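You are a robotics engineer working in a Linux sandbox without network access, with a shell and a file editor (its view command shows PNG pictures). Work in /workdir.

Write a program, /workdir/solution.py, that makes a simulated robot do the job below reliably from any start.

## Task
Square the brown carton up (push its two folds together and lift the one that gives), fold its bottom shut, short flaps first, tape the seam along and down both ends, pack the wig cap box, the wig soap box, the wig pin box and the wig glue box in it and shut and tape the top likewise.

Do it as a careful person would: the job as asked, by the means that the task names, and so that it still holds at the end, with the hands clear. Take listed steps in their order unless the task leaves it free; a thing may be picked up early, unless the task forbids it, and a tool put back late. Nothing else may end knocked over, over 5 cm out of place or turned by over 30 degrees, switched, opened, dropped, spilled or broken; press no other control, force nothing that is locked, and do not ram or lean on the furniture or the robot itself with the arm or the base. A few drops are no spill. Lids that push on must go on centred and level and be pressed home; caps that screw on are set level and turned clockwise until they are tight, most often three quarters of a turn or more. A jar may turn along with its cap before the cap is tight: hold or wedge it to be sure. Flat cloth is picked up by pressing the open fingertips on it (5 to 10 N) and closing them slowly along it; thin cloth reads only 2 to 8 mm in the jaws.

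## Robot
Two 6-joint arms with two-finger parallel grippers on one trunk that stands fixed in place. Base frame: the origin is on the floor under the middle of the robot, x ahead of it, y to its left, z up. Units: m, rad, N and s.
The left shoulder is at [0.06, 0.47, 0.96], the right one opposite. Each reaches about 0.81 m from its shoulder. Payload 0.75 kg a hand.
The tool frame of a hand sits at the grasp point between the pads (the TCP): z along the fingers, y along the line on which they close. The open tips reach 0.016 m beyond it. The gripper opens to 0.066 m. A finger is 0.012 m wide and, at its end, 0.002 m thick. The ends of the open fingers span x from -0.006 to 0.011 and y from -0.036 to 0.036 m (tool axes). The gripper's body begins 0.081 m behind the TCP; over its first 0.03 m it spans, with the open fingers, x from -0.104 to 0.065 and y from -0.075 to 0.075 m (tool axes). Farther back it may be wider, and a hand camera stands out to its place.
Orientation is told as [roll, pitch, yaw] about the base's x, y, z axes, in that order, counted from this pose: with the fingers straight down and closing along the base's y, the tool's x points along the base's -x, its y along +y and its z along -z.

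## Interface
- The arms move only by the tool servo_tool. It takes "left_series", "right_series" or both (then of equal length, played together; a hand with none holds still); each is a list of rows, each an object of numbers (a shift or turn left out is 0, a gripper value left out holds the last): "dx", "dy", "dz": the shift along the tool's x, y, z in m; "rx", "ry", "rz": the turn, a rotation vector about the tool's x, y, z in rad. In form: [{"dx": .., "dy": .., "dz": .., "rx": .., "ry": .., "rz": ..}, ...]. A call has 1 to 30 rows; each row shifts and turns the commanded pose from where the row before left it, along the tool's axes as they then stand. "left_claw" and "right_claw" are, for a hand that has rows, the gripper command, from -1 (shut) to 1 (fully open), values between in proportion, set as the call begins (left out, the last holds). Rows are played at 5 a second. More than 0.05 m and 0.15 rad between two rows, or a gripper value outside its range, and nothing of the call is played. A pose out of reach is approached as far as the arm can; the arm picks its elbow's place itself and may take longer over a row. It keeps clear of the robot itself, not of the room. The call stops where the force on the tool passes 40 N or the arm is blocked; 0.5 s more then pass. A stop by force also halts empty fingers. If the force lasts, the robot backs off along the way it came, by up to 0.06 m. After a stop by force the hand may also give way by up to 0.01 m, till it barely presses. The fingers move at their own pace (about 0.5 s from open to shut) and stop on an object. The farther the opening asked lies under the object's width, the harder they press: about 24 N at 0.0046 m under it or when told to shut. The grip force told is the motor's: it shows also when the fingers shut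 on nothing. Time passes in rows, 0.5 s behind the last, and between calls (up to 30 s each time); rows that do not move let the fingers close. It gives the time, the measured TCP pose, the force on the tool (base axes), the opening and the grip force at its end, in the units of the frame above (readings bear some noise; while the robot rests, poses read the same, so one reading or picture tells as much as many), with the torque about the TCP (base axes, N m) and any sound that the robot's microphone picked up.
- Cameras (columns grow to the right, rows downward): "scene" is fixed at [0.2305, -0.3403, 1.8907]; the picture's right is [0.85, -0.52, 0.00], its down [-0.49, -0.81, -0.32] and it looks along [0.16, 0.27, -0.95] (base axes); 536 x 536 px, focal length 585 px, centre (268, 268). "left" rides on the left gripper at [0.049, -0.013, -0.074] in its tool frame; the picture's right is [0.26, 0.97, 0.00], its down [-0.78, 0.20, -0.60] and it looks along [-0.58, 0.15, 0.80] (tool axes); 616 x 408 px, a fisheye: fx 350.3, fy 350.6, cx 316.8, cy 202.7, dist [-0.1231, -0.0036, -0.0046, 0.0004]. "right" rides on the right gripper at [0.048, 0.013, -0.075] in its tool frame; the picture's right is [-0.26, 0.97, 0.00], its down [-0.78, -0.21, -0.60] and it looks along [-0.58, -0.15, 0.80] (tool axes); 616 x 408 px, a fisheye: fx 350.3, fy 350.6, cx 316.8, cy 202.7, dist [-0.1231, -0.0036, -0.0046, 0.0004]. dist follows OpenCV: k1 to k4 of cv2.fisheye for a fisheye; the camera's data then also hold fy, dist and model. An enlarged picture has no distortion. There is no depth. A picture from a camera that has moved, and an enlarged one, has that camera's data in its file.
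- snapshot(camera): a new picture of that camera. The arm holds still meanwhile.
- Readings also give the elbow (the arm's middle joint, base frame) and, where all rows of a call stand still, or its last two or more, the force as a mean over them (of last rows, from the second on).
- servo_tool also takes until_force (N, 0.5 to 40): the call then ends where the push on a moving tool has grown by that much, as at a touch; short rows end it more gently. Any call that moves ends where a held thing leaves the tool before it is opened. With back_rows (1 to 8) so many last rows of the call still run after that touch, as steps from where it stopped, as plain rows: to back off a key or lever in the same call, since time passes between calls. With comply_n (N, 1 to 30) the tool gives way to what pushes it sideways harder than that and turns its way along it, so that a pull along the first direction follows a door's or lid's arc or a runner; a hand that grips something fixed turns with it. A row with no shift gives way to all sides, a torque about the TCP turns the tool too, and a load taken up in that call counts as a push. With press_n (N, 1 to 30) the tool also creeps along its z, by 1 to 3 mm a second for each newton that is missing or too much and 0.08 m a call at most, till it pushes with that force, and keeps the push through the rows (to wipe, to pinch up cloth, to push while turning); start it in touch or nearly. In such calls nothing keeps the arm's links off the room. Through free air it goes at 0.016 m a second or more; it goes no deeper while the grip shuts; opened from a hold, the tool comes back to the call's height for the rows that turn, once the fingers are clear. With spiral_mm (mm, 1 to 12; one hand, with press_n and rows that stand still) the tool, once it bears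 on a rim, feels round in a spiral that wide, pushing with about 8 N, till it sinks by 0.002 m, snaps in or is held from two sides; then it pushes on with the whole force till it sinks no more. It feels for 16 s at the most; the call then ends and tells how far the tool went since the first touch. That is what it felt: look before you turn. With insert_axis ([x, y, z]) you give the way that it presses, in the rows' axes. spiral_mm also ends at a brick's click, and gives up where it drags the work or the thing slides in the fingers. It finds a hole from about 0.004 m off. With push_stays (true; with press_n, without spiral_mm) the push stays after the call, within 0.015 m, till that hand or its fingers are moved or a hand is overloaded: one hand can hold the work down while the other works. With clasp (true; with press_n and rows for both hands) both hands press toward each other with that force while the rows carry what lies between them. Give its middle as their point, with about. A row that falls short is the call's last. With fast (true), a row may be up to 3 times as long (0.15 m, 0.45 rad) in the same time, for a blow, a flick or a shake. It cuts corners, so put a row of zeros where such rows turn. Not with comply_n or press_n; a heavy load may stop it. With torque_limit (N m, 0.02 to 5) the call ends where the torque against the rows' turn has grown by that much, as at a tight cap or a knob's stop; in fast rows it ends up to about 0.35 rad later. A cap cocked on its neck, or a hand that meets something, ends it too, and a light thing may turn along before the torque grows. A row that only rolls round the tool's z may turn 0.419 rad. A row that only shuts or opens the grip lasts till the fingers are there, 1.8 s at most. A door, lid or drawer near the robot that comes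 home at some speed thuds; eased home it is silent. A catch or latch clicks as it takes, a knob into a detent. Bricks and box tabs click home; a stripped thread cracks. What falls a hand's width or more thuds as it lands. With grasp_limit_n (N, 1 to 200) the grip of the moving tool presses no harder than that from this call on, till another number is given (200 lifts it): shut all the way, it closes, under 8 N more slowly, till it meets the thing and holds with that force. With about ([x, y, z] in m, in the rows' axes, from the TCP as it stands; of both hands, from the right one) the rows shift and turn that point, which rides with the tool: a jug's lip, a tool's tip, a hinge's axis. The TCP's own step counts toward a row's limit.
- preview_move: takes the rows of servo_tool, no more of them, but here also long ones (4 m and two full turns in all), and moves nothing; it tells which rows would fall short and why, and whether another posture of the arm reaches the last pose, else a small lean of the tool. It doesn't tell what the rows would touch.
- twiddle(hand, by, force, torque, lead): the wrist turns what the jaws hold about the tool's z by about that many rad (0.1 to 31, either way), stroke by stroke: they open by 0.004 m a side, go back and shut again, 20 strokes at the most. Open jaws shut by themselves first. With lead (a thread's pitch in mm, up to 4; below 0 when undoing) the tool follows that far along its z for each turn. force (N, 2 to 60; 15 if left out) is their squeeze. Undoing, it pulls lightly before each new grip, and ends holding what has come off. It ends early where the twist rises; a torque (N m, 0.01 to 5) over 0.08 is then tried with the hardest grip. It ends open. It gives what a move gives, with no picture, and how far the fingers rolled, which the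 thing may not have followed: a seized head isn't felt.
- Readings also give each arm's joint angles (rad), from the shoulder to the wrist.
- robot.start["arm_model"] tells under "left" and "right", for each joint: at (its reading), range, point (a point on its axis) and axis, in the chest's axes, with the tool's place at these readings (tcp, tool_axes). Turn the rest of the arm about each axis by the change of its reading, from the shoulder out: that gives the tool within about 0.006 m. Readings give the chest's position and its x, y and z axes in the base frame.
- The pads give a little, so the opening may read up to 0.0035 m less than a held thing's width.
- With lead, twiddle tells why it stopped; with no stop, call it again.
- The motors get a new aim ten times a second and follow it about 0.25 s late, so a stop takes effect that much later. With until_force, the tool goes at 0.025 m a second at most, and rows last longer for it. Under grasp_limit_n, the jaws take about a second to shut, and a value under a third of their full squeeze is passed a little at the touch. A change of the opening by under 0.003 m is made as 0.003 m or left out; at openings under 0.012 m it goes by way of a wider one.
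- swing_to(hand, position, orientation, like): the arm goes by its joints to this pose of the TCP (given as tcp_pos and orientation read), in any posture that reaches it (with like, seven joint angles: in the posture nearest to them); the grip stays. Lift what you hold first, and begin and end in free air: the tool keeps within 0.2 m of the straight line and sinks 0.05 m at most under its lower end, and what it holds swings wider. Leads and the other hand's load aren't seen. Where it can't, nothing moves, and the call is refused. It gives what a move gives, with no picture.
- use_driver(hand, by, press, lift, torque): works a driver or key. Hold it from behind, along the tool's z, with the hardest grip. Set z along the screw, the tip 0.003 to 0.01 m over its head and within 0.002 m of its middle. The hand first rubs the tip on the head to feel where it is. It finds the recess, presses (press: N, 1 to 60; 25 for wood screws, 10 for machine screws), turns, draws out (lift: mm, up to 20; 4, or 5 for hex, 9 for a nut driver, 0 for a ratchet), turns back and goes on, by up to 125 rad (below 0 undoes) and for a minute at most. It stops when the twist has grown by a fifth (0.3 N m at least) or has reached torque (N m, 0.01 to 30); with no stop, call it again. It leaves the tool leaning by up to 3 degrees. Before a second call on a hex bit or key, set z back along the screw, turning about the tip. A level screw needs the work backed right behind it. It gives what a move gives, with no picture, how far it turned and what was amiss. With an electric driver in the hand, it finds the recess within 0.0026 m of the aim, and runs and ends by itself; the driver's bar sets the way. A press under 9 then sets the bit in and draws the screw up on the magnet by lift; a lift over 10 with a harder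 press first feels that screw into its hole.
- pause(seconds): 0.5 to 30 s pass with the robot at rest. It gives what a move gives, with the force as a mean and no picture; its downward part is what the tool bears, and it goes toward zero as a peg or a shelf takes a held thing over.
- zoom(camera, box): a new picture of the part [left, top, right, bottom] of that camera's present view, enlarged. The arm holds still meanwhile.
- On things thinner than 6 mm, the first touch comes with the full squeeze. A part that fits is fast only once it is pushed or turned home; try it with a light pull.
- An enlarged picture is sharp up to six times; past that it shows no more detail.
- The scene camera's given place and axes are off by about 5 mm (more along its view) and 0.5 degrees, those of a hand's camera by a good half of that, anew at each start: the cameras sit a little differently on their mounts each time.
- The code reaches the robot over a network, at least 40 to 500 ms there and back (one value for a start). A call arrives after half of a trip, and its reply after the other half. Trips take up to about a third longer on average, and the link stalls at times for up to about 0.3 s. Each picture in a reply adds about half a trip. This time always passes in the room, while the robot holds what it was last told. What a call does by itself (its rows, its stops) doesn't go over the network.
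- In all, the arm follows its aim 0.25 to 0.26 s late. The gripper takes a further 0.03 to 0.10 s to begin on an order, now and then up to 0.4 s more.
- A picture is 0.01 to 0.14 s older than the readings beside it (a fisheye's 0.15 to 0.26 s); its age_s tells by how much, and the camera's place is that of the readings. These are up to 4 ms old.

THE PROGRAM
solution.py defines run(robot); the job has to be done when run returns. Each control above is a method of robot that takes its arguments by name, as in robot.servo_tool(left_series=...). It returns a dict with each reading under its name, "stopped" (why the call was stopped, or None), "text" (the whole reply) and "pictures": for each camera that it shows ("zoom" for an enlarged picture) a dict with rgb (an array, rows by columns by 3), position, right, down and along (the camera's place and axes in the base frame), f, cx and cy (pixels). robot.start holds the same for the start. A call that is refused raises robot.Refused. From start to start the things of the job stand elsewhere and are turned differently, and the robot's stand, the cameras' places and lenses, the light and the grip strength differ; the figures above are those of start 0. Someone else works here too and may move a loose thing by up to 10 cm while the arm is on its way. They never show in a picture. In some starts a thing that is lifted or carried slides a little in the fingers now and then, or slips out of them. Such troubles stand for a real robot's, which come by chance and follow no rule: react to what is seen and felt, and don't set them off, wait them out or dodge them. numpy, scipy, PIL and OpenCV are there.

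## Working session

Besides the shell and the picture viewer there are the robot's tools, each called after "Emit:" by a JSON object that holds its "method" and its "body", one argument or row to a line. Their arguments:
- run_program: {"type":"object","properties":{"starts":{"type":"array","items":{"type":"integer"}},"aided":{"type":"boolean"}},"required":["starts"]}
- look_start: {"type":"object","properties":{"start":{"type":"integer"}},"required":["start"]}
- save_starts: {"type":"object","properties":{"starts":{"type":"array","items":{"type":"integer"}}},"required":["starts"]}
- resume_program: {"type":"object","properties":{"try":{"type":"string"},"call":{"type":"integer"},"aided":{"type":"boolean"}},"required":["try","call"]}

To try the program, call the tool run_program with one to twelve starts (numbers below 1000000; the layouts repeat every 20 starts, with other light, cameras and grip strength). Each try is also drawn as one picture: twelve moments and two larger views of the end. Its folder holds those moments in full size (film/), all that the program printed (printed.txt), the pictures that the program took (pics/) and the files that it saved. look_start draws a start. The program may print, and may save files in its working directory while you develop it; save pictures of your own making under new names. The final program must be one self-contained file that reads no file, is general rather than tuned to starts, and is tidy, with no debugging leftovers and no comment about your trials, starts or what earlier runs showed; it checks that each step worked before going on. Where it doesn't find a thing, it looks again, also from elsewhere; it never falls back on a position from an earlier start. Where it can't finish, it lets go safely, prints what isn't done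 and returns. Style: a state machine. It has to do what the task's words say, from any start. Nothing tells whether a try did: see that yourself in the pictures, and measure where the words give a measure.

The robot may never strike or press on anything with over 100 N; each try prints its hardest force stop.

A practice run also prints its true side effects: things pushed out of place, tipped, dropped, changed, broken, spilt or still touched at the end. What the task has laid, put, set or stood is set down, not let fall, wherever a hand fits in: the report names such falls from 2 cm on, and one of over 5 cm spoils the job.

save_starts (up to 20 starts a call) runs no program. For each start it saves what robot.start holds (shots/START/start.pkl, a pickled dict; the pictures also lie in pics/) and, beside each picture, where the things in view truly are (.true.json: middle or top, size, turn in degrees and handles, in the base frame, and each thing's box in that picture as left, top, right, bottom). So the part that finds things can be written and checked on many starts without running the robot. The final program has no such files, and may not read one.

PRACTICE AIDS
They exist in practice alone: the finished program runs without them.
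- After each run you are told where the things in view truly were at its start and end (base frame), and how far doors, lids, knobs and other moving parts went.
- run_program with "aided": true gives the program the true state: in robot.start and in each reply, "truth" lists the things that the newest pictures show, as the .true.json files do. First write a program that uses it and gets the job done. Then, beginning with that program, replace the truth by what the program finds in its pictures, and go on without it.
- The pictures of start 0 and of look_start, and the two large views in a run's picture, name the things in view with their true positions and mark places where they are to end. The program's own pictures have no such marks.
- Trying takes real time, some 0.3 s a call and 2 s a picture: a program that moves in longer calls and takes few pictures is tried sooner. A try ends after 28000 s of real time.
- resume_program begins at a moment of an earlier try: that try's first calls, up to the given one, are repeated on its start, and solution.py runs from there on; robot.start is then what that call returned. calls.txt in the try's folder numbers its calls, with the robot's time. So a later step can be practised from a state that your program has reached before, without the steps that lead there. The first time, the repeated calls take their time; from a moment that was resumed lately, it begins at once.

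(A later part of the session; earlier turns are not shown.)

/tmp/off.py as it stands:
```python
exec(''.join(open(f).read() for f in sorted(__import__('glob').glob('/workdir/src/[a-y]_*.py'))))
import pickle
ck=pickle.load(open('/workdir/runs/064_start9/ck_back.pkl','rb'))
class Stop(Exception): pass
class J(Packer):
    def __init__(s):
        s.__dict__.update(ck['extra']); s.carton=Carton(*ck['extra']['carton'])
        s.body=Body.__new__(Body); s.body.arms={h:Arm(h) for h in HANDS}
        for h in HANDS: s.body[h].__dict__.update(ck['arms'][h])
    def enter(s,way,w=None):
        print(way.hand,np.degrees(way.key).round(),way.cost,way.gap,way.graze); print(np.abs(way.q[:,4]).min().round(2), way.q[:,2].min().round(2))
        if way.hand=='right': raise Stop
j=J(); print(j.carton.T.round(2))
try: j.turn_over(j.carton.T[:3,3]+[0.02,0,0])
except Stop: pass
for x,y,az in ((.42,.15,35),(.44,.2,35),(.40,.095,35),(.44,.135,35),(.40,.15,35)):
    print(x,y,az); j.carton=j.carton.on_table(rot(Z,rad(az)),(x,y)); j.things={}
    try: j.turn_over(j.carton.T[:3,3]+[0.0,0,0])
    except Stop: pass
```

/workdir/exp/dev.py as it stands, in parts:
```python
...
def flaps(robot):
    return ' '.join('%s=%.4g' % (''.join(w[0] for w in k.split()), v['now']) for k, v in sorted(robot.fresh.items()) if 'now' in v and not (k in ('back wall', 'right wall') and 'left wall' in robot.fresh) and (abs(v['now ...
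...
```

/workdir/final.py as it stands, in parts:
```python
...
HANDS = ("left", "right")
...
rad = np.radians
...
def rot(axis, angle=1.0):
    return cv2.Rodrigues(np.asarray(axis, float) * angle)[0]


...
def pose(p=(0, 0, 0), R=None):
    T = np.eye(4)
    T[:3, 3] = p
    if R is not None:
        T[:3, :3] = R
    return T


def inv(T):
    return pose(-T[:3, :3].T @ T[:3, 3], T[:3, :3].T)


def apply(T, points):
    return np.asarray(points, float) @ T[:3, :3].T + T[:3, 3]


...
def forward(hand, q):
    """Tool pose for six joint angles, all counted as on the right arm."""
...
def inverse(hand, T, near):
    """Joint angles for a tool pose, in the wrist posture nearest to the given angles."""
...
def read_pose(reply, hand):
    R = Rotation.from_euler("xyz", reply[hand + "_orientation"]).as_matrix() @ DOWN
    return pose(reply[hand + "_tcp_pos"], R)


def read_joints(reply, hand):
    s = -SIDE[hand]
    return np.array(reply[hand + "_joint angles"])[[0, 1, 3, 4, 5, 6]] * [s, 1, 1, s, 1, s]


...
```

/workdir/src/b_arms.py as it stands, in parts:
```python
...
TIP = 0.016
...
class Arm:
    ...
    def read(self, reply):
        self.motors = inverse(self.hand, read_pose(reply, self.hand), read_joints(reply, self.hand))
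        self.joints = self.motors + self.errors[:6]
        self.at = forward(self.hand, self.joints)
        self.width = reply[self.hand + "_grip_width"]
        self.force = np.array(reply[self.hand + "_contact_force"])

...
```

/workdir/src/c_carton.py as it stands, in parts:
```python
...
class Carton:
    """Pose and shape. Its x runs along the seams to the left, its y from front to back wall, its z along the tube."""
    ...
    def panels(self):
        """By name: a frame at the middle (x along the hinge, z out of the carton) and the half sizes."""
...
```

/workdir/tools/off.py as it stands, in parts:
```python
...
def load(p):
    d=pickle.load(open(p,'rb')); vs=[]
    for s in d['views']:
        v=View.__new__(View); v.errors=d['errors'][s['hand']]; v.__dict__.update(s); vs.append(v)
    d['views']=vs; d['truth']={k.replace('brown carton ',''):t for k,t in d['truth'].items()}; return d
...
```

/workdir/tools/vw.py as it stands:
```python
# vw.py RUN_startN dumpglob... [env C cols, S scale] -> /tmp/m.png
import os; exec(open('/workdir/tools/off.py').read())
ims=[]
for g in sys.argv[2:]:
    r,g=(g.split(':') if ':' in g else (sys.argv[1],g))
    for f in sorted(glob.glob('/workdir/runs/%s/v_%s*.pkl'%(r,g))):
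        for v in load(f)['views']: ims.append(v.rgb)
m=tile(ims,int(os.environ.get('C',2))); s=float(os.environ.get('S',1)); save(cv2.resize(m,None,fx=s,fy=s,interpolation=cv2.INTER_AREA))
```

```bash
cd /workdir
for s in 9 3 0 6 1 5 10 12; do python3 tools/sl.py 096_start$s | cut -c1-230 | grep -v "^pack@[0-9]* count@[0-9]* *$" | tr '\n' ' ' | sed 's/ look@[0-9]*//g; s/  */ /g' | cut -c1-2600; echo; echo; done
```

```text
===== 096_start9 survey@0 square_up@58 stand_up@83 short_flaps@99 tuck_in@115 long_flaps@131 fetch@147 HELD -42,-19,16 132,0 q0.90 tape@178 put_back@208 **refused** **TROUBLE the right hand finds no free way** retreat@214 put_back@217 **refused** **TROUBLE the right hand finds no free way** retreat@222 put_back@225 **refused** **TROUBLE the right hand finds no free way** retreat@230 put_back@233 **refused** **TROUBLE the right hand finds no free way** retreat@238 put_back@241 **refused** **TROUBLE the right hand finds no free way** retreat@246 put_back@249 **refused** **TROUBLE the right hand finds no free way** retreat@254 **GIVE UP put_back the right hand finds no free way** HELD -44,-20,17 131,-2 q0.89 **END put_back taped 0 ['wig cap box', 'wig soap box', 'wig pin b 


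===== 096_start3 survey@0 drag@58 square_up@72 stand_up@97 short_flaps@115 tuck_in@131 tuck_in@147 long_flaps@164 **TROUBLE a move was stopped: stopped in row 8 (left hand): force at 40 N (the ** retreat@170 {379,82,866 az45 co92 10,86,7,76 q0.08 !TRUE 382,85,871 az45 co93 0,90,16,80} shift@181 tuck_in@197 **GIVE UP tuck_in a move was stopped: stopped in row 8 (left hand): force at 40** **END tuck_in taped 0 ['wig cap box', 'wig soap box', 'wig pin box', 'wig glue box'] t532** 


===== 096_start0 survey@0 drag@58 square_up@72 stand_up@93 short_flaps@109 tuck_in@125 tuck_in@142 tuck_in@159 long_flaps@175 fetch@191 HELD -51,-21,12 131,0 q0.90 tape@222 put_back@252 HELD -61,-22,13 128,0 q0.91 inspect@277 tape [1. 1. 1.] turn_over@284 turn_over@303 shift@320 spread@336 pack@423 count@442 shift@466 short_flaps@483 tuck_in@499 long_flaps@514 {387,108,792 az33 co88 47,81,55,87 q0.11 !TRUE 386,105,792 az33 co88 51,89,52,89} fetch@530 HELD -44,-21,3 131,0 q0.93 tape@562 put_back@594 HELD -55,-21,3 130,0 q0.94 inspect@619 {390,110,792 az33 co88 14,66,71,69 q0.07 !TRUE 388,107,792 az32 co88 90,90,90,90} tape [1. 1. 1.] **END done taped 2 [] t1178** 


===== 096_start6 survey@0 drag@58 square_up@72 **TROUBLE a move was stopped: stopped in row 9 (right hand): force at 40 N (the** retreat@84 drag@94 square_up@106 stand_up@128 short_flaps@144 tuck_in@160 long_flaps@175 fetch@191 HELD -56,-21,18 133,0 q0.90 tape@221 put_back@249 HELD -59,-21,17 132,-1 q0.91 inspect@274 tape [1. 1. 1.] turn_over@281 turn_over@300 shift@317 spread@333 pack@348 **TROUBLE the fingers aren't on the long sides of the wig cap box** retreat@360 pack@371 **TROUBLE the fingers aren't on the long sides of the wig cap box** retreat@383 pack@394 **TROUBLE the fingers aren't on the long sides of the wig cap box** retreat@406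 pack@417 **TROUBLE the fingers aren't on the long sides of the wig cap box** retreat@430 **GIVE UP look the fingers aren't on the long sides of the wig cap box** **END look taped 1 ['wig cap box', 'wig soap box', 'wig pin box', 'w 


===== 096_start1 survey@0 drag@58 square_up@72 stand_up@96 short_flaps@113 tuck_in@129 long_flaps@144 fetch@160 HELD -48,-23,5 130,-1 q0.93 tape@190 put_back@220 HELD -51,-23,4 129,-2 q0.93 inspect@245 tape [1. 1. 1.] turn_over@252 {401,107,857 az36 co88 90,93,90,85 q0.07 !TRUE 399,111,853 az36 co92 90,90,90,90} turn_over@271 travel left 13.0 2 {400,111,795 az37 co92 -1,3,-5,2 q0.08 !TRUE 401,113,792 az35 co88 1,0,-1,0} shift@288 {389,0,795 az5 co92 -4,6,-6,2 q0.09 !TRUE 387,1,792 az5 co88 1,0,-1,0} spread@304 {385,0,795 az8 co92 -42,-6,-32,2 q0.07 !TRUE 384,-1,792 az5 co88 -35,0,-30,0} pack@319 count@339 {383,2,795 az6 co92 -47,-2,-30,0 q0.11 !TRUE 384,-1,792 az6 co88 -35,0,-30,0} pack@345 count@363 {384,2,795 az6 co92 -45,0,-30,-2 q0.11 !TRUE 383,-1,792 az6 co88 -35,0,-30,0} pack@369 count@387 {382,2,795 az6 co92 -46,-2,-30,-1 q0.11 !TRUE 383,-1,792 az6 co88 -35,0,-30,0} pack@393 count@411 {383,2,795 az6 co92 -45,-1,-30,-1 q0.11 !TRUE 383,-1,792 az6 co88 -35,0,-30,0} {382,1,795 az6 co92 -43,-1,-31,-1 q0.07 !TRUE 383,-1,792 az6 co88 -35,0,-30,0} shift@423 {393,107,795 az34 co92 -36,5,-33,-3 q0.07 !TRUE 391,104,792 az32 co88 -35,0,-30,0} short_flaps@439 {391,105,795 az34 co92 -35,59,-32,53 q0.07 !TRUE 390,104,792 az32 co88 -35,54,-30,51} tuck_in@455 {390,105,795 az33 co92 -35,91,-33,86 q0.08 !TRUE 390,104,792 az32 co88 -35,85,-30,84} long_flaps@470 {387,105,795 az32 co92 40,91,54,86 q0.09 !TRUE 387,107,792 az32 co89 51,88,50,88} long_flaps@486 {387,105,795 az32 co92 39,91,57,86 q0.10 !TRUE 387,107,792 az32 co89 53,88,53,88} spread@502 left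 (25, 0, 90) cost 17.5 gap -9 graze inf {310,226,795 az26 co92 55,91,62,86 q0.07 !TRUE 309,228,792 az26 co89 53,88,53,88} shift@517 {381,115,795 az36 co92 40,91,57,86 q0.08 !TRUE 382,115,792 az35 co89 52,88,53,88} spread@533 left (25, 0, 90) cost 18.7 gap -10 graze inf shift@548 right (50, 80, 0) cost 82.2 gap -43 graze 14 shift@564 right (40, 60, 0) cost 178.2 gap -74 graze 15 **TROUBLE the right hand can't get at its work** retreat@566 shift@576 right (40, 60, 0) cost 178.2 gap -74 graze 15 **TROUBLE the right hand can't get at its work** retreat@578 shift@588 right (40, 60, 0) cost 178.2 gap -74 graze 15 **TROUBLE the right hand can't get at its work** retreat@590 fetch@600 HELD -43,-22,8 130,-1 q0.90 tape@630 left 0 cost 301.7 gap -24 graze inf **TROUBLE the left hand can't get at its work** retreat@630 put_back@633 HELD -42,-22,7 131,-1 q0.91 inspect@658 {304,197,795 az-21 co92 1,91,53,86 q0.10 !TRUE 305,197,793 az-20 co89 52,88,53,88} tape [0. 0. 0.] spread@665 right (25, 0, 270) cost 156.1 gap 48 graze inf **TROU


===== 096_start5 survey@0 drag@58 square_up@72 stand_up@96 short_flaps@112 tuck_in@128 long_flaps@144 **TROUBLE a move was stopped: stopped in row 10 (right hand): force at 40 N (th** retreat@151 shift@162 tuck_in@178 long_flaps@195 **TROUBLE a move was stopped: stopped in row 4 (right hand): the held thing left the tool; the commanded pose is** retreat@204 fetch@216 **refused** **TROUBLE the right hand finds no free way** retreat@243 put_back@246 **refused** **TROUBLE the right hand finds no free way** retreat@252 put_back@255 **refused** **TROUBLE the right hand finds no free way** retreat@261 put_back@264 **refused** **TROUBLE the right hand finds no free way** retreat@270 put_back@273 **refused** **TROUBLE the right hand finds no free way** retreat@279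 put_back@282 **refused** **TROUBLE the right hand finds no free way** retreat@288 put_back@291 **refused** **TROUBLE the right hand finds no free way** retreat@297 **GIVE UP put_back the right hand finds no free way** **refused** HEARD thud **END put_back taped 0 ['wig cap box', 'wig soap box', 'wig pin box', ' 


===== 096_start10 survey@0 drag@58 square_up@72 stand_up@95 short_flaps@111 tuck_in@127 long_flaps@142 {390,107,866 az34 co93 50,96,55,97 q0.09 !TRUE 389,102,866 az35 co93 52,91,53,90} fetch@158 HELD -45,-21,17 131,0 q0.90 tape@189 put_back@218 HELD -46,-21,17 130,-3 q0.91 inspect@243 {390,107,866 az34 co93 90,96,90,97 q0.09 !TRUE 390,104,866 az34 co92 90,91,90,90} tape [1. 1. 1.] turn_over@250 {396,105,858 az34 co93 90,96,90,97 q0.06 !TRUE 396,104,853 az34 co93 90,90,90,90} turn_over@269 {401,108,792 az33 co87 0,8,-2,5 q0.11 !TRUE 400,105,792 az34 co87 0,0,-1,0} shift@286 spread@302 pack@317 **TROUBLE a move was stopped: stopped in row 3 (right hand): the held thing left the tool; the commanded pose is** retreat@330 count@333 pack@364 count@384 {391,-3,792 az3 co87 -46,0,-38,-2 q0.12 !TRUE 387,-3,792 az3 co87 -36,0,-37,0} pack@415 count@435 shift@448 short_flaps@464 tuck_in@480 long_flaps@495 **TROUBLE a move was stopped: stopped in row 8 (left hand): force at 40 N (the ** retreat@501 spread@513 tuck_in@528 long_flaps@543 **TROUBLE a move was stopped: stopped in row 8 (left hand): force at 42 N (the ** retreat@549 long_flaps@561 **TROUBLE a move was stopped: stopped in row 8 (left hand): force at 42 N (the ** retreat@567 spread@579 tuck_in@594 shift@609 long_flaps@625 **TROUBLE a move was stopped: stopped in row 8 (left hand): force at 44 N (the ** retreat@631 **GIVE UP look a move was stopped: stopped in row 8 (left hand): force at 44 N ** **END look taped 1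 [] t1390** 


===== 096_start12 survey@0 {411,89,746 az90 co2 0,0,0,0 q0.07 !TRUE 400,90,746 az90 co2 0,0,0,0} square_up@58 stand_up@80 {390,105,866 az35 co92 -2,-2,0,0 q0.11 !TRUE 383,106,866 az35 co91 -1,0,0,0} short_flaps@96 {389,106,866 az36 co93 0,58,1,53 q0.11 !TRUE 382,108,866 az36 co93 -1,57,0,54} tuck_in@112 long_flaps@129 {390,107,866 az36 co93 51,97,55,97 q0.10 !TRUE 385,108,866 az36 co93 51,93,53,90} fetch@145 HELD -44,-16,14 132,1 q0.90 tape@176 put_back@205 HELD -47,-17,15 132,-2 q0.90 inspect@230 {391,107,866 az35 co93 90,97,90,97 q0.08 !TRUE 386,108,866 az35 co92 90,93,90,90} tape [1. 1. 1.] turn_over@237 {394,113,855 az35 co89 90,97,90,97 q0.08 !TRUE 391,110,853 az35 co92 90,91,90,90} turn_over@256 shift@273 {383,-1,792 az5 co91 2,-8,-2,8 q0.09 !TRUE 382,3,792 az5 co88 1,0,-1,0} spread@289 pack@304 count@322 {385,-5,792 az6 co91 -33,-5,-38,-4 q0.07 !TRUE 380,2,792 az5 co88 -37,0,-37,0} pack@328 count@346 {387,-3,792 az7 co91 -37,-3,-38,-2 q0.07 !TRUE 380,2,792 az5 co88 -37,0,-37,0} pack@352 count@370 {387,-4,792 az6 co91 -36,-3,-38,1 q0.07 !TRUE 380,2,792 az5 co88 -37,0,-37,0} pack@376 count@394 shift@418 short_flaps@435 tuck_in@451 long_flaps@466 fetch@482 HELD -45,-16,14 131,1 q0.88 tape@512 put_back@541 HELD -46,-17,15 131,-2 q0.89 inspect@566 {380,107,792 az28 co91 58,86,72,90 q0.08 !TRUE 374,109,792 az28 co88 90,90,90,90} tape [1. 1. 1.] **END done taped 2 [] t1179** 
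```

```bash
cd /workdir; for r in "3 115 170" "0 109 191" "5 112 204" "10 464 567"; do set -- $r; C=1 S=1 P=1 python3 tools/sl.py 096_start$1 $2 $3 | grep -vE "^  (left|right) \([0-2], [0-9]+\) cost.*travel (left|right) [0-9. ]+$" | sed -E 's/^  (left|right) \([0-2], [0-9]+\) cost.*\{/  {/; s/ travel.*//; s/\(0\.0[0-9]*, /(/' | cut -c1-170; done
```

```text
===== 096_start3 
short_flaps@115 
  right ((0.06), (0.62), (0.0), 1) cost 0.8 gap 37 graze 10
  left ((0.05), (0.48), (0.47), -1) cost 1.2 gap 16 graze 12
  [120] at L m 0,1,0 w58 R m 0,-1,0 w66 | true 385,130,866 az35 co94 fl -1,0,0,0 
  [121] folded left L m 0,-1,-4 w58 R m 1,0,1 w66 | true 384,131,866 az35 co93 fl -1,87,-1,4 
  [122] folded right L m -2,-1,-10 w59 R m 0,-1,-10 w63 | true 384,132,866 az35 co92 fl -1,93,-1,96 
look@124 
  {379,131,866 az35 co93 -2,52,-2,54 q0.12} 
tuck_in@131 
  right (28, 0, 1) cost 8.6 gap 8 graze 5
  left (28, -20, 1) cost 1.7 gap 17 graze 3
  [138] held L m -1,0,-2 w0 R m 3,1,10 w0 | true 382,132,866 az35 co92 fl -1,147,-1,131 
look@139 
  {379,129,866 az35 co93 0,91,-3,78 q0.12} 
tuck_in@147 
  right (28, 0, 1) cost 9.1 gap 6 graze 5
  left (28, -20, 1) cost 1.0 gap 18 graze 3
  [154] held L m 0,1,-3 w0 R m 1,1,10 w0 | true 383,131,866 az34 co92 fl 0,146,-1,133 
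look@155 
  {379,132,866 az33 co94 -3,91,0,92 q0.12} 
long_flaps@164 
  right ((0.06), (0.62), (-0.47), -1) cost 0.6 gap 40 graze 6
  left ((0.05), (0.48), (0.0), -1) cost 0.5 gap 47 graze 18
  [169] at L m 0,1,0 w58 R m 0,-1,-1 w63 | true 384,133,866 az34 co93 fl 0,90,0,84 **TROUBLE a move was stopped: stopped in row 8 (left hand): force at 40 N (the ** 
retreat@170
===== 096_start0 
short_flaps@109 
  right ((0.06), (0.62), (0.0), 1) cost 0.8 gap 29 graze 10
  left ((0.06), (0.62), (0.69), -1) cost 2.4 gap 14 graze 7
  [114] at L m 1,-1,1 w63 R m 0,-2,-1 w66 | true 387,107,866 az35 co96 fl -1,0,-1,0 
  [115] folded left L m 1,0,-5 w63 R m 0,1,-1 w65 | true 383,109,866 az34 co93 fl -1,89,-2,4 
  [116] folded right L m -3,0,-12 w63 R m 0,-1,-9 w63 | true 383,109,866 az35 co92 fl -1,97,-2,98 
look@118 
  {385,110,866 az36 co92 -2,57,-2,54 q0.13} 
tuck_in@125 
  right (28, 0, 1) cost 5.4 gap 8 graze 5
  left (28, -20, 1) cost 2.0 gap 17 graze 3
  [132] held L m 0,1,-2 w0 R m 1,2,12 w0 | true 383,109,866 az35 co92 fl -1,150,-2,131 
look@133 
  {385,110,866 az35 co94 -1,91,-2,77 q0.12} 
tuck_in@142 
  right (28, 0, 1) cost 6.4 gap 6 graze 5
  left (28, -20, 1) cost 1.4 gap 16 graze 3
  [149] held L m 0,2,-2 w0 R m 1,3,12 w0 | true 383,109,866 az34 co92 fl 1,147,-1,132 
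look@150 
  {385,110,866 az35 co94 0,92,-2,78 q0.12} 
tuck_in@159 
  right (28, -10, 1) cost 7.0 gap 13 graze 3
  left (28, -20, 1) cost 1.4 gap 16 graze 3
  [165] held L m 0,1,-3 w0 R m -1,-1,-3 w0 | true 383,109,866 az34 co92 fl 1,147,-1,152 
look@166 
  {385,110,866 az35 co92 1,93,-1,92 q0.12} 
long_flaps@175 
  right ((0.06), (0.62), (-0.47), -1) cost 0.6 gap 40 graze 6
  left ((0.05), (0.48), (0.0), -1) cost 0.5 gap 47 graze 18
  [180] at L m 1,1,-1 w58 R m 0,-1,-1 w63 | true 383,108,866 az34 co92 fl 1,92,0,92 
  [181] folded left L m 1,0,-3 w59 R m 0,1,-1 w63 | true 383,110,866 az34 co92 fl 2,92,90,92 
  [182] folded right L m 2,-1,-4 w59 R m 0,0,-3 w64 | true 383,109,866 az34 co92 fl 90,92,90,92 
look@184 
  {385,110,866 az36 co92 50,93,53,92 q0.11} 
fetch@191 
  left 0 cost 0.5 gap 23 graze inf
===== 096_start5 
short_flaps@112 
  right ((0.06), (0.62), (0.0), 1) cost 0.8 gap 38 graze 10
  left ((0.05), (0.48), (0.47), -1) cost 1.8 gap 14 graze 12
  [117] at L m 1,0,0 w58 R m 0,0,-1 w63 | true 390,105,866 az35 co91 fl -1,1,1,0 
  [118] folded left L m 2,0,-8 w58 R m 1,1,-1 w63 | true 389,105,867 az35 co91 fl -1,93,1,4 
  [119] folded right L m -1,-1,-12 w58 R m -1,-1,-11 w63 | true 389,105,866 az36 co92 fl -1,98,1,101 
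look@121 
  {390,105,866 az36 co92 0,59,-3,54 q0.13} 
tuck_in@128 
  right (28, 20, -1) cost 2.9 gap 17 graze 3
  left (28, 0, -1) cost 4.2 gap 9 graze 5
  [135] held L m 2,-2,13 w0 R m 1,1,6 w0 | true 390,105,866 az36 co92 fl -1,132,0,139 
look@136 
  {390,105,866 az36 co92 -1,81,-2,83 q0.12} 
long_flaps@144 
  right ((0.06), (0.62), (-0.47), -1) cost 0.8 gap 40 graze 6
  left ((0.05), (0.48), (0.0), 1) cost 0.5 gap 47 graze 18
  [149] at L m 0,0,0 w58 R m 0,-2,1 w63 | true 390,104,866 az36 co92 fl -1,80,1,82 
  [150] folded left L m -3,3,1 w56 R m 28,-22,0 w61 | true 420,71,866 az39 co90 fl 20,81,11,82 **TROUBLE a move was stopped: stopped in row 10 (right hand): force at 40 N
retreat@151 
look@154 
  {425,95,866 az49 co91 10,83,2,80 q0.11} 
shift@162 
  left (40, 60, 180) cost 0.2 gap 41 graze 19
  right (30, 80, 180) cost 0.8 gap 37 graze 20
  [167] clasped L m 1,2,-4 w60 R m -2,0,0 w60 | true 424,94,866 az49 co89 fl 7,79,5,82 
  [168] slid L m 0,3,-2 w60 R m 1,0,-1 w60 | true 389,105,867 az39 co88 fl 6,79,5,82 
look@169 
  {387,107,866 az39 co88 3,80,5,82 q0.13} 
tuck_in@178 
  right (28, 20, -1) cost 3.7 gap 17 graze 1
  left (28, 10, -1) cost 4.5 gap 15 graze 4
  [185] held L m 0,0,0 w0 R m 0,-1,-4 w0 | true 387,103,866 az39 co89 fl 6,143,5,141 
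look@186 
  {387,108,866 az39 co90 3,89,5,90 q0.12} 
long_flaps@195 
  right ((0.06), (0.62), (-0.47), -1) cost 0.8 gap 34 graze 6
  left ((0.05), (0.48), (-0.24), 1) cost 0.5 gap 47 graze 16
  [200] at L m -2,-1,-1 w58 R m 2,0,0 w63 | true 387,103,866 az39 co89 fl 6,88,5,89 
  [201] folded left L m 0,-3,-3 w58 R m 2,2,0 w63 | true 387,103,866 az40 co90 fl 9,90,90,90 
  [202] folded right L m 2,-4,-3 w58 R m 2,-1,-2 w64 | true 388,103,866 az39 co90 fl 90,90,90,90 **TROUBLE a move was stopped: stopped in row 4 (right hand): the held thi
retreat@204
===== 096_start10 
short_flaps@464 
  right ((0.05), (0.48), (0.0), 1) cost 2.0 gap 15 graze 1
  left ((0.05), (0.48), (-0.47), 1) cost 1.1 gap 22 graze 12
  [469] at L m 0,0,1 w58 R m 0,-1,2 w57 | true 389,103,792 az31 co87 fl -36,0,-34,0 
  [470] folded left L m 0,0,-8 w58 R m 1,0,1 w57 | true 388,102,792 az32 co87 fl -36,99,-34,5 
  [471] folded right L m -4,1,-14 w57 R m -1,-2,-10 w57 | true 389,105,792 az32 co87 fl -36,106,-34,100 
look@473 
  {386,106,792 az32 co87 -35,58,-33,59 q0.09} 
tuck_in@480 
  right (28, 10, -1) cost 2.0 gap 17 graze 3
  left (28, -10, 1) cost 1.0 gap 16 graze 3
  [487] held L m -2,-4,2 w0 R m 4,1,0 w0 | true 390,103,792 az32 co87 fl -36,141,-34,146 
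look@488 
  {391,108,792 az32 co87 -32,93,-34,92 q0.10} 
long_flaps@495 
  right ((0.06), (0.62), (-0.47), -1) cost 0.9 gap 40 graze 6
  left ((0.05), (0.48), (0.24), 1) cost 0.5 gap 47 graze 16
  [500] at L m 1,2,0 w58 R m 4,-4,1 w63 | true 389,104,792 az32 co87 fl -8,93,-1,93 **TROUBLE a move was stopped: stopped in row 8 (left hand): force at 40 N (the ** 
retreat@501 
look@504 
  {386,110,792 az31 co87 -19,80,25,89 q0.09} 
spread@513 
  right (15, -30, 270) cost 1.2 gap 48 graze inf
  left (25, 0, 90) cost 2.0 gap 13 graze inf
  [518] inside L m 3,-3,8 w0 R m 0,-1,-2 w0 | true 383,109,797 az30 ez 0,1,10 co87 fl -20,85,39,89 
  [519] spread L m 3,-3,5 w0 R m -2,6,9 w0 | true 387,103,792 az30 co87 fl -73,85,-81,89 
look@520 
  {389,104,792 az31 co87 -34,80,-38,89 q0.09} 
tuck_in@528 
  right (28, 10, -1) cost 2.1 gap 16 graze 3
  left (28, -10, 1) cost 1.1 gap 19 graze 3
  [535] held L m -2,-3,3 w0 R m 4,-1,-1 w0 | true 389,101,792 az29 co87 fl -36,141,-41,147 
look@536 
  {387,105,792 az29 co87 -36,94,-37,90 q0.10} 
long_flaps@543 
  right ((0.06), (0.62), (-0.24), -1) cost 0.6 gap 53 graze 8
  left ((0.05), (0.48), (0.24), 1) cost 0.5 gap 47 graze 16
  [548] at L m 0,0,0 w58 R m 6,-4,0 w63 | true 389,102,792 az31 co87 fl -10,93,-2,93 **TROUBLE a move was stopped: stopped in row 8 (left hand): force at 42 N (the ** 
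retreat@549 
look@552 
  {386,105,792 az29 co87 -18,86,20,91 q0.10} 
long_flaps@561 
  right ((0.06), (0.62), (-0.24), -1) cost 0.5 gap 62 graze 8
  left ((0.05), (0.48), (0.24), 1) cost 0.4 gap 47 graze 16
  [566] at L m 0,0,-1 w58 R m 2,-2,-2 w63 | true 381,111,792 az28 co87 fl -16,92,24,92 **TROUBLE a move was stopped: stopped in row 8 (left hand): force at 42 N (the ** 
retreat@567
```

```bash
cd /workdir; grep -n -B4 -A3 -m2 "refused" runs/096_start9/log.txt | cut -c1-250; grep -i -m3 "refus" runs/096_start9/calls.txt | cut -c1-400; sed -n 208,216p runs/096_start9/calls.txt | cut -c1-300; cat exp/dev.py 2>/dev/null | head -80
```

```text
144-    right (0, 0) cost 0.2 gap 118 graze inf [0.62 0.35 1.07 1.13 1.23 0.11] [0.62 0.35 1.07 1.13 1.23 0.11]
145-    travel right 0.5 2
146-    right (1, 140) cost 1.0 gap 133 graze inf [0.52 0.61 1.14 1.84 1.09 1.96] [0.52 0.61 1.14 1.84 1.09 1.96]
147-    travel right 0.5 2
148:    refused
149-    TROUBLE the right hand finds no free way
150-STATE retreat [214 t419]
151-STATE put_back [217 t424]
--
154-    right (0, 0) cost 0.1 gap 119 graze inf [0.62 0.36 1.05 1.13 1.24 0.12] [0.62 0.36 1.05 1.13 1.24 0.12]
155-    travel right 0.5 2
156-    right (1, 140) cost 1.0 gap 132 graze inf [0.52 0.62 1.12 1.84 1.08 1.96] [0.52 0.62 1.12 1.84 1.08 1.96]
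157-    travel right 0.5 2
158:    refused
159-    TROUBLE the right hand finds no free way
160-STATE retreat [222 t428]
161-STATE put_back [225 t433]
208 412.9 s servo_tool
209 414.3 s servo_tool
210 415.8 s swing_to
211 417.2 s swing_to
212 418.1 s servo_tool
213 419.3 s pause
214 419.5 s snapshot
215 421.0 s servo_tool
216 422.7 s servo_tool


# ---- DEV
import pickle, time, base64, zlib
np.set_printoptions(precision=4, suppress=True, linewidth=200)
LOG = open('log.txt', 'w')
BODY = []
def log(*a):
    print(*a, file=LOG); LOG.flush()
KNOWN = ('time', 'tcp_pos', 'orientation', 'contact_force', 'mean force', 'wrist_torque', 'grip_width', 'grip_force', 'joint angles', '_elbow', "z of", 'chest position', 'chest axes', 'taken', 'stops so far')
class Spy:
    def __init__(self, robot, n=0):
        self.r = robot; self.start = robot.start; self.n = n; self.Refused = robot.Refused
        self.truth = {}; self.hist = []; self.t = 0; self.see(robot.start); self.shots = []
    def see(self, r):
        self.t = r.get('time', self.t)
        self.fresh = {t['name'].replace('brown carton ', ''): t for t in r.get('truth', [])}
        self.truth.update(self.fresh)
    def __getattr__(self, k):
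        f = getattr(self.r, k)
        def g(**kw):
            r = f(**kw); self.n += 1; self.see(r)
            extra = [l for l in r['text'].split('\n') if not l.split(':')[0].endswith(KNOWN) and 'of its own' not in l]
            if extra: log('  .. call', self.n, k, extra)
            arms = {h: dict(BODY[0][h].__dict__) for h in HANDS} if BODY else None
            with open('hist.pkl', 'ab') as o: pickle.dump((self.n, k, {a: b for a, b in r.items() if a not in ('pictures',)}, arms), o)
            return r
        return g
def flaps(robot):
    return ' '.join('%s=%.4g' % (''.join(w[0] for w in k.split()), v['now']) for k, v in sorted(robot.fresh.items()) if 'now' in v and not (k in ('back wall', 'right wall') and 'left wall' in robot.fresh) and (abs(v['now']) > 0.6))
def thing(robot, k):
    t = robot.truth.get(k)
    return None if t is None else '%s%s y%s t%s' % ('' if k in robot.fresh else 'OLD', t.get('centre', t.get('top')), t.get('yaw'), t.get('tilt'))
def status(b, tag=''):
    r = b.robot
    I = lambda v: ','.join('%d' % round(x) for x in v)
    log('[%d t%.0f] %s' % (r.n, r.t, tag), ' '.join('%s %s m %s F %s w%.0f' % (h[0].upper(), I(b[h].at[:3, 3] * 1000), I(b[h].miss() * 1000), I(b[h].force), b[h].width * 1000) for h in HANDS if b[h].goal is not None), '|', flaps(r), thing(r, 'brown carton') or '')
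def shot(b, name, at=None, size=0.25, cam='scene'):
    from PIL import Image, ImageDraw
    r = b.robot
    if at is None:
        p = r.snapshot(camera=cam)['pictures'][cam]
    else:
        c = SCENE; d = np.array(at) - c['position']; z = d @ c['along']
        u, v = c['cx'] + c['f'] * (d @ c['right']) / z, c['cy'] + c['f'] * (d @ c['down']) / z; h = min(size * c['f'] / z, 267)
        u, v = np.clip(u, h, 536 - h), np.clip(v, h, 536 - h)
        p = r.zoom(camera='scene', box=[int(u - h), int(v - h), int(u + h), int(v + h)])['pictures']['zoom']
    Image.fromarray(p['rgb']).save('s%03d_%s.png' % (r.n, name))
    return p
def checkpoint(b, name, extra=None):
    pickle.dump(dict(n=b.robot.n, arms={h: b[h].__dict__ for h in HANDS}, scene={k: v for k, v in SCENE.items() if k != 'rgb'}, extra=extra, truth=b.robot.truth), open('ck_%s.pkl' % name, 'wb'))
    log('== checkpoint', name, b.robot.n)
def begin(robot):
    global SCENE
    if CK is None:
        b = Body(Spy(robot)); SCENE = robot.start['pictures']['scene']; BODY.append(b); return b, None
    ck = pickle.loads(zlib.decompress(base64.b64decode(CK)))
    b = Body.__new__(Body); b.robot = Spy(robot, ck['n']); b.arms = {h: Arm(h) for h in HANDS}
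    for h in HANDS: b[h].__dict__.update(ck['arms'][h])
    SCENE = ck['scene']; b.robot.truth = {**ck['truth'], **b.robot.truth}
    BODY.append(b)
    return b, ck['extra']
def gun_truth(robot, hint=None):
    t = robot.truth['red tape gun']; c = np.array(t['centre']); d = np.array(t['handles'][0]) - c
    if hint is None: return pose(c, rot(Z, rad(t['yaw'])))
    def f(v):
        R = rot(v) @ hint
        return np.r_[(R @ [-0.0935, -0.0175, 0] - d) / 0.001, (np.degrees(np.arccos(np.clip(R[2, 2], -1, 1))) - t['tilt']) / 0.5, (R[:, 1] - hint[:, 1]) * 3]
    return pose(c, rot(least_squares(f, np.zeros(3)).x) @ hint)
def gstat(b, tag, hand='left', quiet=False):
    t = b.robot.truth['red tape gun']; A = b[hand].at; d = unit(np.array(t['centre']) - t['handles'][0]); y = A[:3, 1]
    x = unit(d - y * (d @ y)); G = gun_truth(b.robot, np.column_stack([x, y, np.cross(x, y)])); T = inv(A) @ G
    gx, gy = T[:3, 0], T[:3, 1]
    if not quiet: status(b, tag)
    log('     gun%s tcp-in-gun %s pivot %.0f play %.1f twist %.1f roller %s foot %.3f grip %.0f' % ('' if 'red tape gun' in b.robot.fresh else ' OLD', (inv(T)[:3, 3] * 1000).round(), np.degrees(np.arctan2(gx[2], -gx[0])), np.degrees(np.arcsin(gx[1])), np.degrees(np.arcsin(T[1, 2])), (apply(G, [0.1415, -0.0505, 0.003]) * 1000).round(), t['foot_top_z'][0], b.reply[hand + '_grip_force']))
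    return G
HOLD = pose([-0.106, -0.0175, -0.006], np.column_stack([-Z, Y, X]))
def gun_at(p, beta, t, n=Z):
    c, s = np.cos(rad(beta)), np.sin(rad(beta)); x, y = -(c * t + s * n), c * n - s * t
    R = np.column_stack([x, y, np.cross(x, y)])
```

```bash
cd /workdir
cat > /tmp/t3.py <<'EOF'
exec(open('/workdir/tools/off.py').read())
def hist(r):
    f=open('/workdir/runs/%s/hist.pkl'%r,'rb'); H={}
    while True:
        try: x=pickle.load(f); H[x[0]]=x
        except EOFError: return H
for r,n,c,az,co in (('096_start3',138,(382,132),35,92),('096_start0',132,(383,109),35,92),('096_start0',165,(383,109),34,92),('096_start5',135,(390,105),36,92),('096_start5',185,(387,103),39,89),('095_start3',123,(378,124),40,94),('095_start6',160,(379,108),39,96)):
    x=hist(r)[n]; k=Carton(pose(np.r_[c,866 if r[2]=='6' else 874]/1000,rot(Z,rad(az))),rad(co)); T={}
    for h in HANDS:
        a=x[3][h]; T[h]=a['at']; tip=apply(inv(k.T),apply(T[h],TIP*Z))*1000
        s=''
        for w in ('front','back'):
            F,half=k.panels()[w,'upper']; e=apply(inv(T[h]),apply(F,[(u,half[1],0) for u in np.linspace(-half[0],half[0],221)]))*1000; p=e[np.abs(e[:,1]).argmin()]
            s+=' %s x%.0f back%.0f'%(w,p[0],16-p[2])
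        print(r,n,h,'tip',tip.round(),'miss',((a['at']-a['goal'])[:3,3]*1000).round(),'F',np.round(a['force']),s)
    print('    hands', (apply(inv(T['left']),apply(T['right'],[(0,75,-0.081*1000),(0,-75,-81)]/np.array(1000.)))*1000).round().tolist())
EOF
python3 /tmp/t3.py; ls runs/096_start10/pics | wc -l; ls runs/096_start10/pics | awk -F_ '$1>=498 && $1<=503'
```

```text
096_start3 138 left tip [ 80. -37.  10.] miss [-1.  0. -2.] F [ 14. -10.   0.]  front x-77 back96 back x68 back148
096_start3 138 right tip [-87. -41.  22.] miss [ 3.  1. 10.] F [ 2. -3. 19.]  front x-35 back104 back x119 back103
    hands [[-43.0, -101.0, -85.0], [-40.0, -251.0, -71.0]]
096_start0 132 left tip [ 87. -38.  11.] miss [ 0.  1. -2.] F [ 14. -13.  -0.]  front x-76 back96 back x68 back148
096_start0 132 right tip [-82. -42.  24.] miss [ 1.  2. 12.] F [ -6. -12.  21.]  front x-34 back103 back x120 back101
    hands [[-42.0, -103.0, -88.0], [-38.0, -252.0, -74.0]]
096_start0 165 left tip [ 87. -36.   9.] miss [ 0.  1. -3.] F [ 15. -13.  -0.]  front x-78 back97 back x67 back148
096_start0 165 right tip [-86. -44.   9.] miss [-1. -1. -3.] F [-12. -28.  -0.]  front x-53 back110 back x98 back137
    hands [[-20.0, -105.0, -76.0], [-19.0, -255.0, -64.0]]
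096_start5 135 left tip [88. 38. 25.] miss [ 2. -2. 13.] F [-10.   3.  25.]  front x117 back98 back x-36 back102
096_start5 135 right tip [-83.  39.  18.] miss [1. 1. 6.] F [ 1.  0. -1.]  front x72 back142 back x-72 back89
    hands [[33.0, 250.0, -59.0], [35.0, 101.0, -67.0]]
096_start5 185 left tip [86. 42. 13.] miss [-0. -0.  0.] F [ 13. -12.  -0.]  front x97 back133 back x-55 back106
096_start5 185 right tip [-85.  43.   9.] miss [ 0. -1. -4.] F [ 2.  4. -8.]  front x73 back152 back x-72 back100
    hands [[17.0, 252.0, -64.0], [17.0, 102.0, -74.0]]
095_start3 123 left tip [97. 37.  3.] miss [-0. -4.  3.] F [-2. -8. 16.]  front x115 back122 back x-38 back124
095_start3 123 right tip [-80.  46.  -1.] miss [ 2.  1. -1.] F [-10. -22.   0.]  front x48 back170 back x-87 back98
    hands [[51.0, 248.0, -72.0], [47.0, 98.0, -66.0]]
095_start6 160 left tip [ 93. -48.   4.] miss [-2. -7.  4.] F [  1. -13.  18.]  front x-70 back104 back x73 back159
095_start6 160 right tip [-82. -39.   2.] miss [0. 1. 1.] F [-10. -21.   1.]  front x-37 back125 back x116 back124
    hands [[-34.0, -97.0, -74.0], [-34.0, -247.0, -80.0]]
192
```

```bash
cd /workdir; cat > /tmp/t4.py <<'EOF'
exec(open('/workdir/tools/off.py').read())
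def hist(r):
    f=open('/workdir/runs/%s/hist.pkl'%r,'rb'); H={}
    while True:
        try: x=pickle.load(f); H[x[0]]=x
        except EOFError: return H
if __name__=='__main__':
  H=hist('096_start10')
  for n,c,az in ((500,(389,104),32),(501,(389,104),32),(549,(389,102),31),(567,(381,111),28)):
    x=H[n]; k=Carton(pose(np.r_[c,792]/1000,rot(Z,rad(az))))
    for h in HANDS:
        a=x[3][h]; T=forward(h,inverse(h,read_pose(x[2],h),read_joints(x[2],h))+a['errors'][:6]); w=x[2][h+'_grip_width']
        tips=apply(inv(k.T),apply(T,[(0,s*w/2,TIP) for s in (-1,1)]))*1000-[0,0,50.5]
        print(n,h,'tips',tips.round().tolist(),'F',(k.T[:3,:3].T@x[2][h+'_contact_force']).round(),'w',w)
    print('   ',[(t['name'][13:],t.get('now'),t.get('centre'),t.get('tilt')) for t in x[2]['truth'] if 'top flap' in t['name'] or 'wig' in t['name'] or t['name']=='brown carton'])
EOF
python3 /tmp/t4.py; ls runs/096_start10/pics | tail -50 | tr '\n' ' '; python3 tools/vw.py 096_start10 495_look 513_look
```

```text
500 left tips [[-5.0, 85.0, 56.0], [-5.0, 136.0, 29.0]] F [-3. 12.  4.] w 0.0576
500 right tips [[15.0, -136.0, -5.0], [15.0, -85.0, 31.0]] F [-17.  -6.   5.] w 0.0627
    [('', None, [0.345, 0.167, 0.792], 90), ('', None, [0.387, 0.116, 0.761], 0), ('', None, [0.444, 0.157, 0.763], 0), ('', None, [0.323, 0.08, 0.761], 0), ('', None, [0.38, 0.118, 0.793], 0), ('front top flap', -1.0, [0.345, 0.168, 0.881], None), ('back top flap', -8.2, [0.435, 0.036, 0.881], None), ('right top flap', 92.7, [0.452, 0.142, 0.837], None), ('left top flap', 92.6, [0.326, 0.066, 0.837], None)]
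501 left tips [[-5.0, 30.0, 31.0], [-6.0, 81.0, 2.0]] F [  3. -10.  -0.] w 0.0582
501 right tips [[16.0, -135.0, -7.0], [16.0, -85.0, 30.0]] F [-3. -3. -2.] w 0.0627
    [('', None, [0.345, 0.166, 0.792], 90), ('', None, [0.387, 0.116, 0.761], 0), ('', None, [0.444, 0.158, 0.763], 0), ('', None, [0.323, 0.079, 0.761], 0), ('', None, [0.38, 0.118, 0.793], 0), ('front top flap', 61.3, [0.363, 0.138, 0.861], None), ('back top flap', -7.2, [0.436, 0.037, 0.881], None), ('left top flap', 92.6, [0.326, 0.065, 0.837], None), ('right top flap', 92.6, [0.452, 0.142, 0.837], None)]
549 left tips [[-28.0, 35.0, 31.0], [-28.0, 85.0, 2.0]] F [-2. -2. -0.] w 0.0579
549 right tips [[-12.0, -131.0, -9.0], [-10.0, -81.0, 28.0]] F [-1. -3.  0.] w 0.0627
    [('', None, [0.345, 0.17, 0.792], 90), ('', None, [0.384, 0.118, 0.76], 0), ('', None, [0.443, 0.157, 0.763], 0), ('', None, [0.319, 0.083, 0.761], 0), ('', None, [0.378, 0.12, 0.792], 0), ('front top flap', 61.6, [0.362, 0.141, 0.861], None), ('back top flap', -10.7, [0.432, 0.035, 0.881], None), ('left top flap', 93.0, [0.322, 0.069, 0.837], None), ('right top flap', 93.2, [0.451, 0.141, 0.837], None)]
567 left tips [[-7.0, 21.0, 31.0], [-9.0, 71.0, 2.0]] F [  4. -11.  -1.] w 0.0576
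567 right tips [[17.0, -146.0, -9.0], [17.0, -94.0, 28.0]] F [-5. -4. -1.] w 0.063
    [('', None, [0.348, 0.169, 0.792], 90), ('', None, [0.386, 0.116, 0.76], 0), ('', None, [0.446, 0.154, 0.763], 0), ('', None, [0.32, 0.083, 0.761], 0), ('', None, [0.38, 0.118, 0.792], 0), ('front top flap', 61.3, [0.364, 0.14, 0.861], None), ('back top flap', -10.7, [0.431, 0.032, 0.881], None), ('left top flap', 92.3, [0.323, 0.069, 0.838], None), ('right top flap', 91.6, [0.453, 0.138, 0.838], None)]
488_left.json 488_left.png 494_left.json 494_left.png 495_right.json 495_right.png 511_left.json 511_left.png 512_right.json 512_right.png 528_left.json 528_left.png 529_right.json 529_right.png 544_left.json 544_left.png 545_right.json 545_right.png 562_left.json 562_left.png 563_right.json 563_right.png 578_left.json 578_left.png 579_right.json 579_right.png 594_left.json 594_left.png 595_right.json 595_right.png 612_left.json 612_left.png 613_right.json 613_right.png 631_left.json 631_left.png 632_right.json 632_right.png 646_left.json 646_left.png 647_right.json 647_right.png 662_left.json 662_left.png 663_right.json 663_right.png 679_left.json 679_left.png 680_right.json 680_right.png 
```

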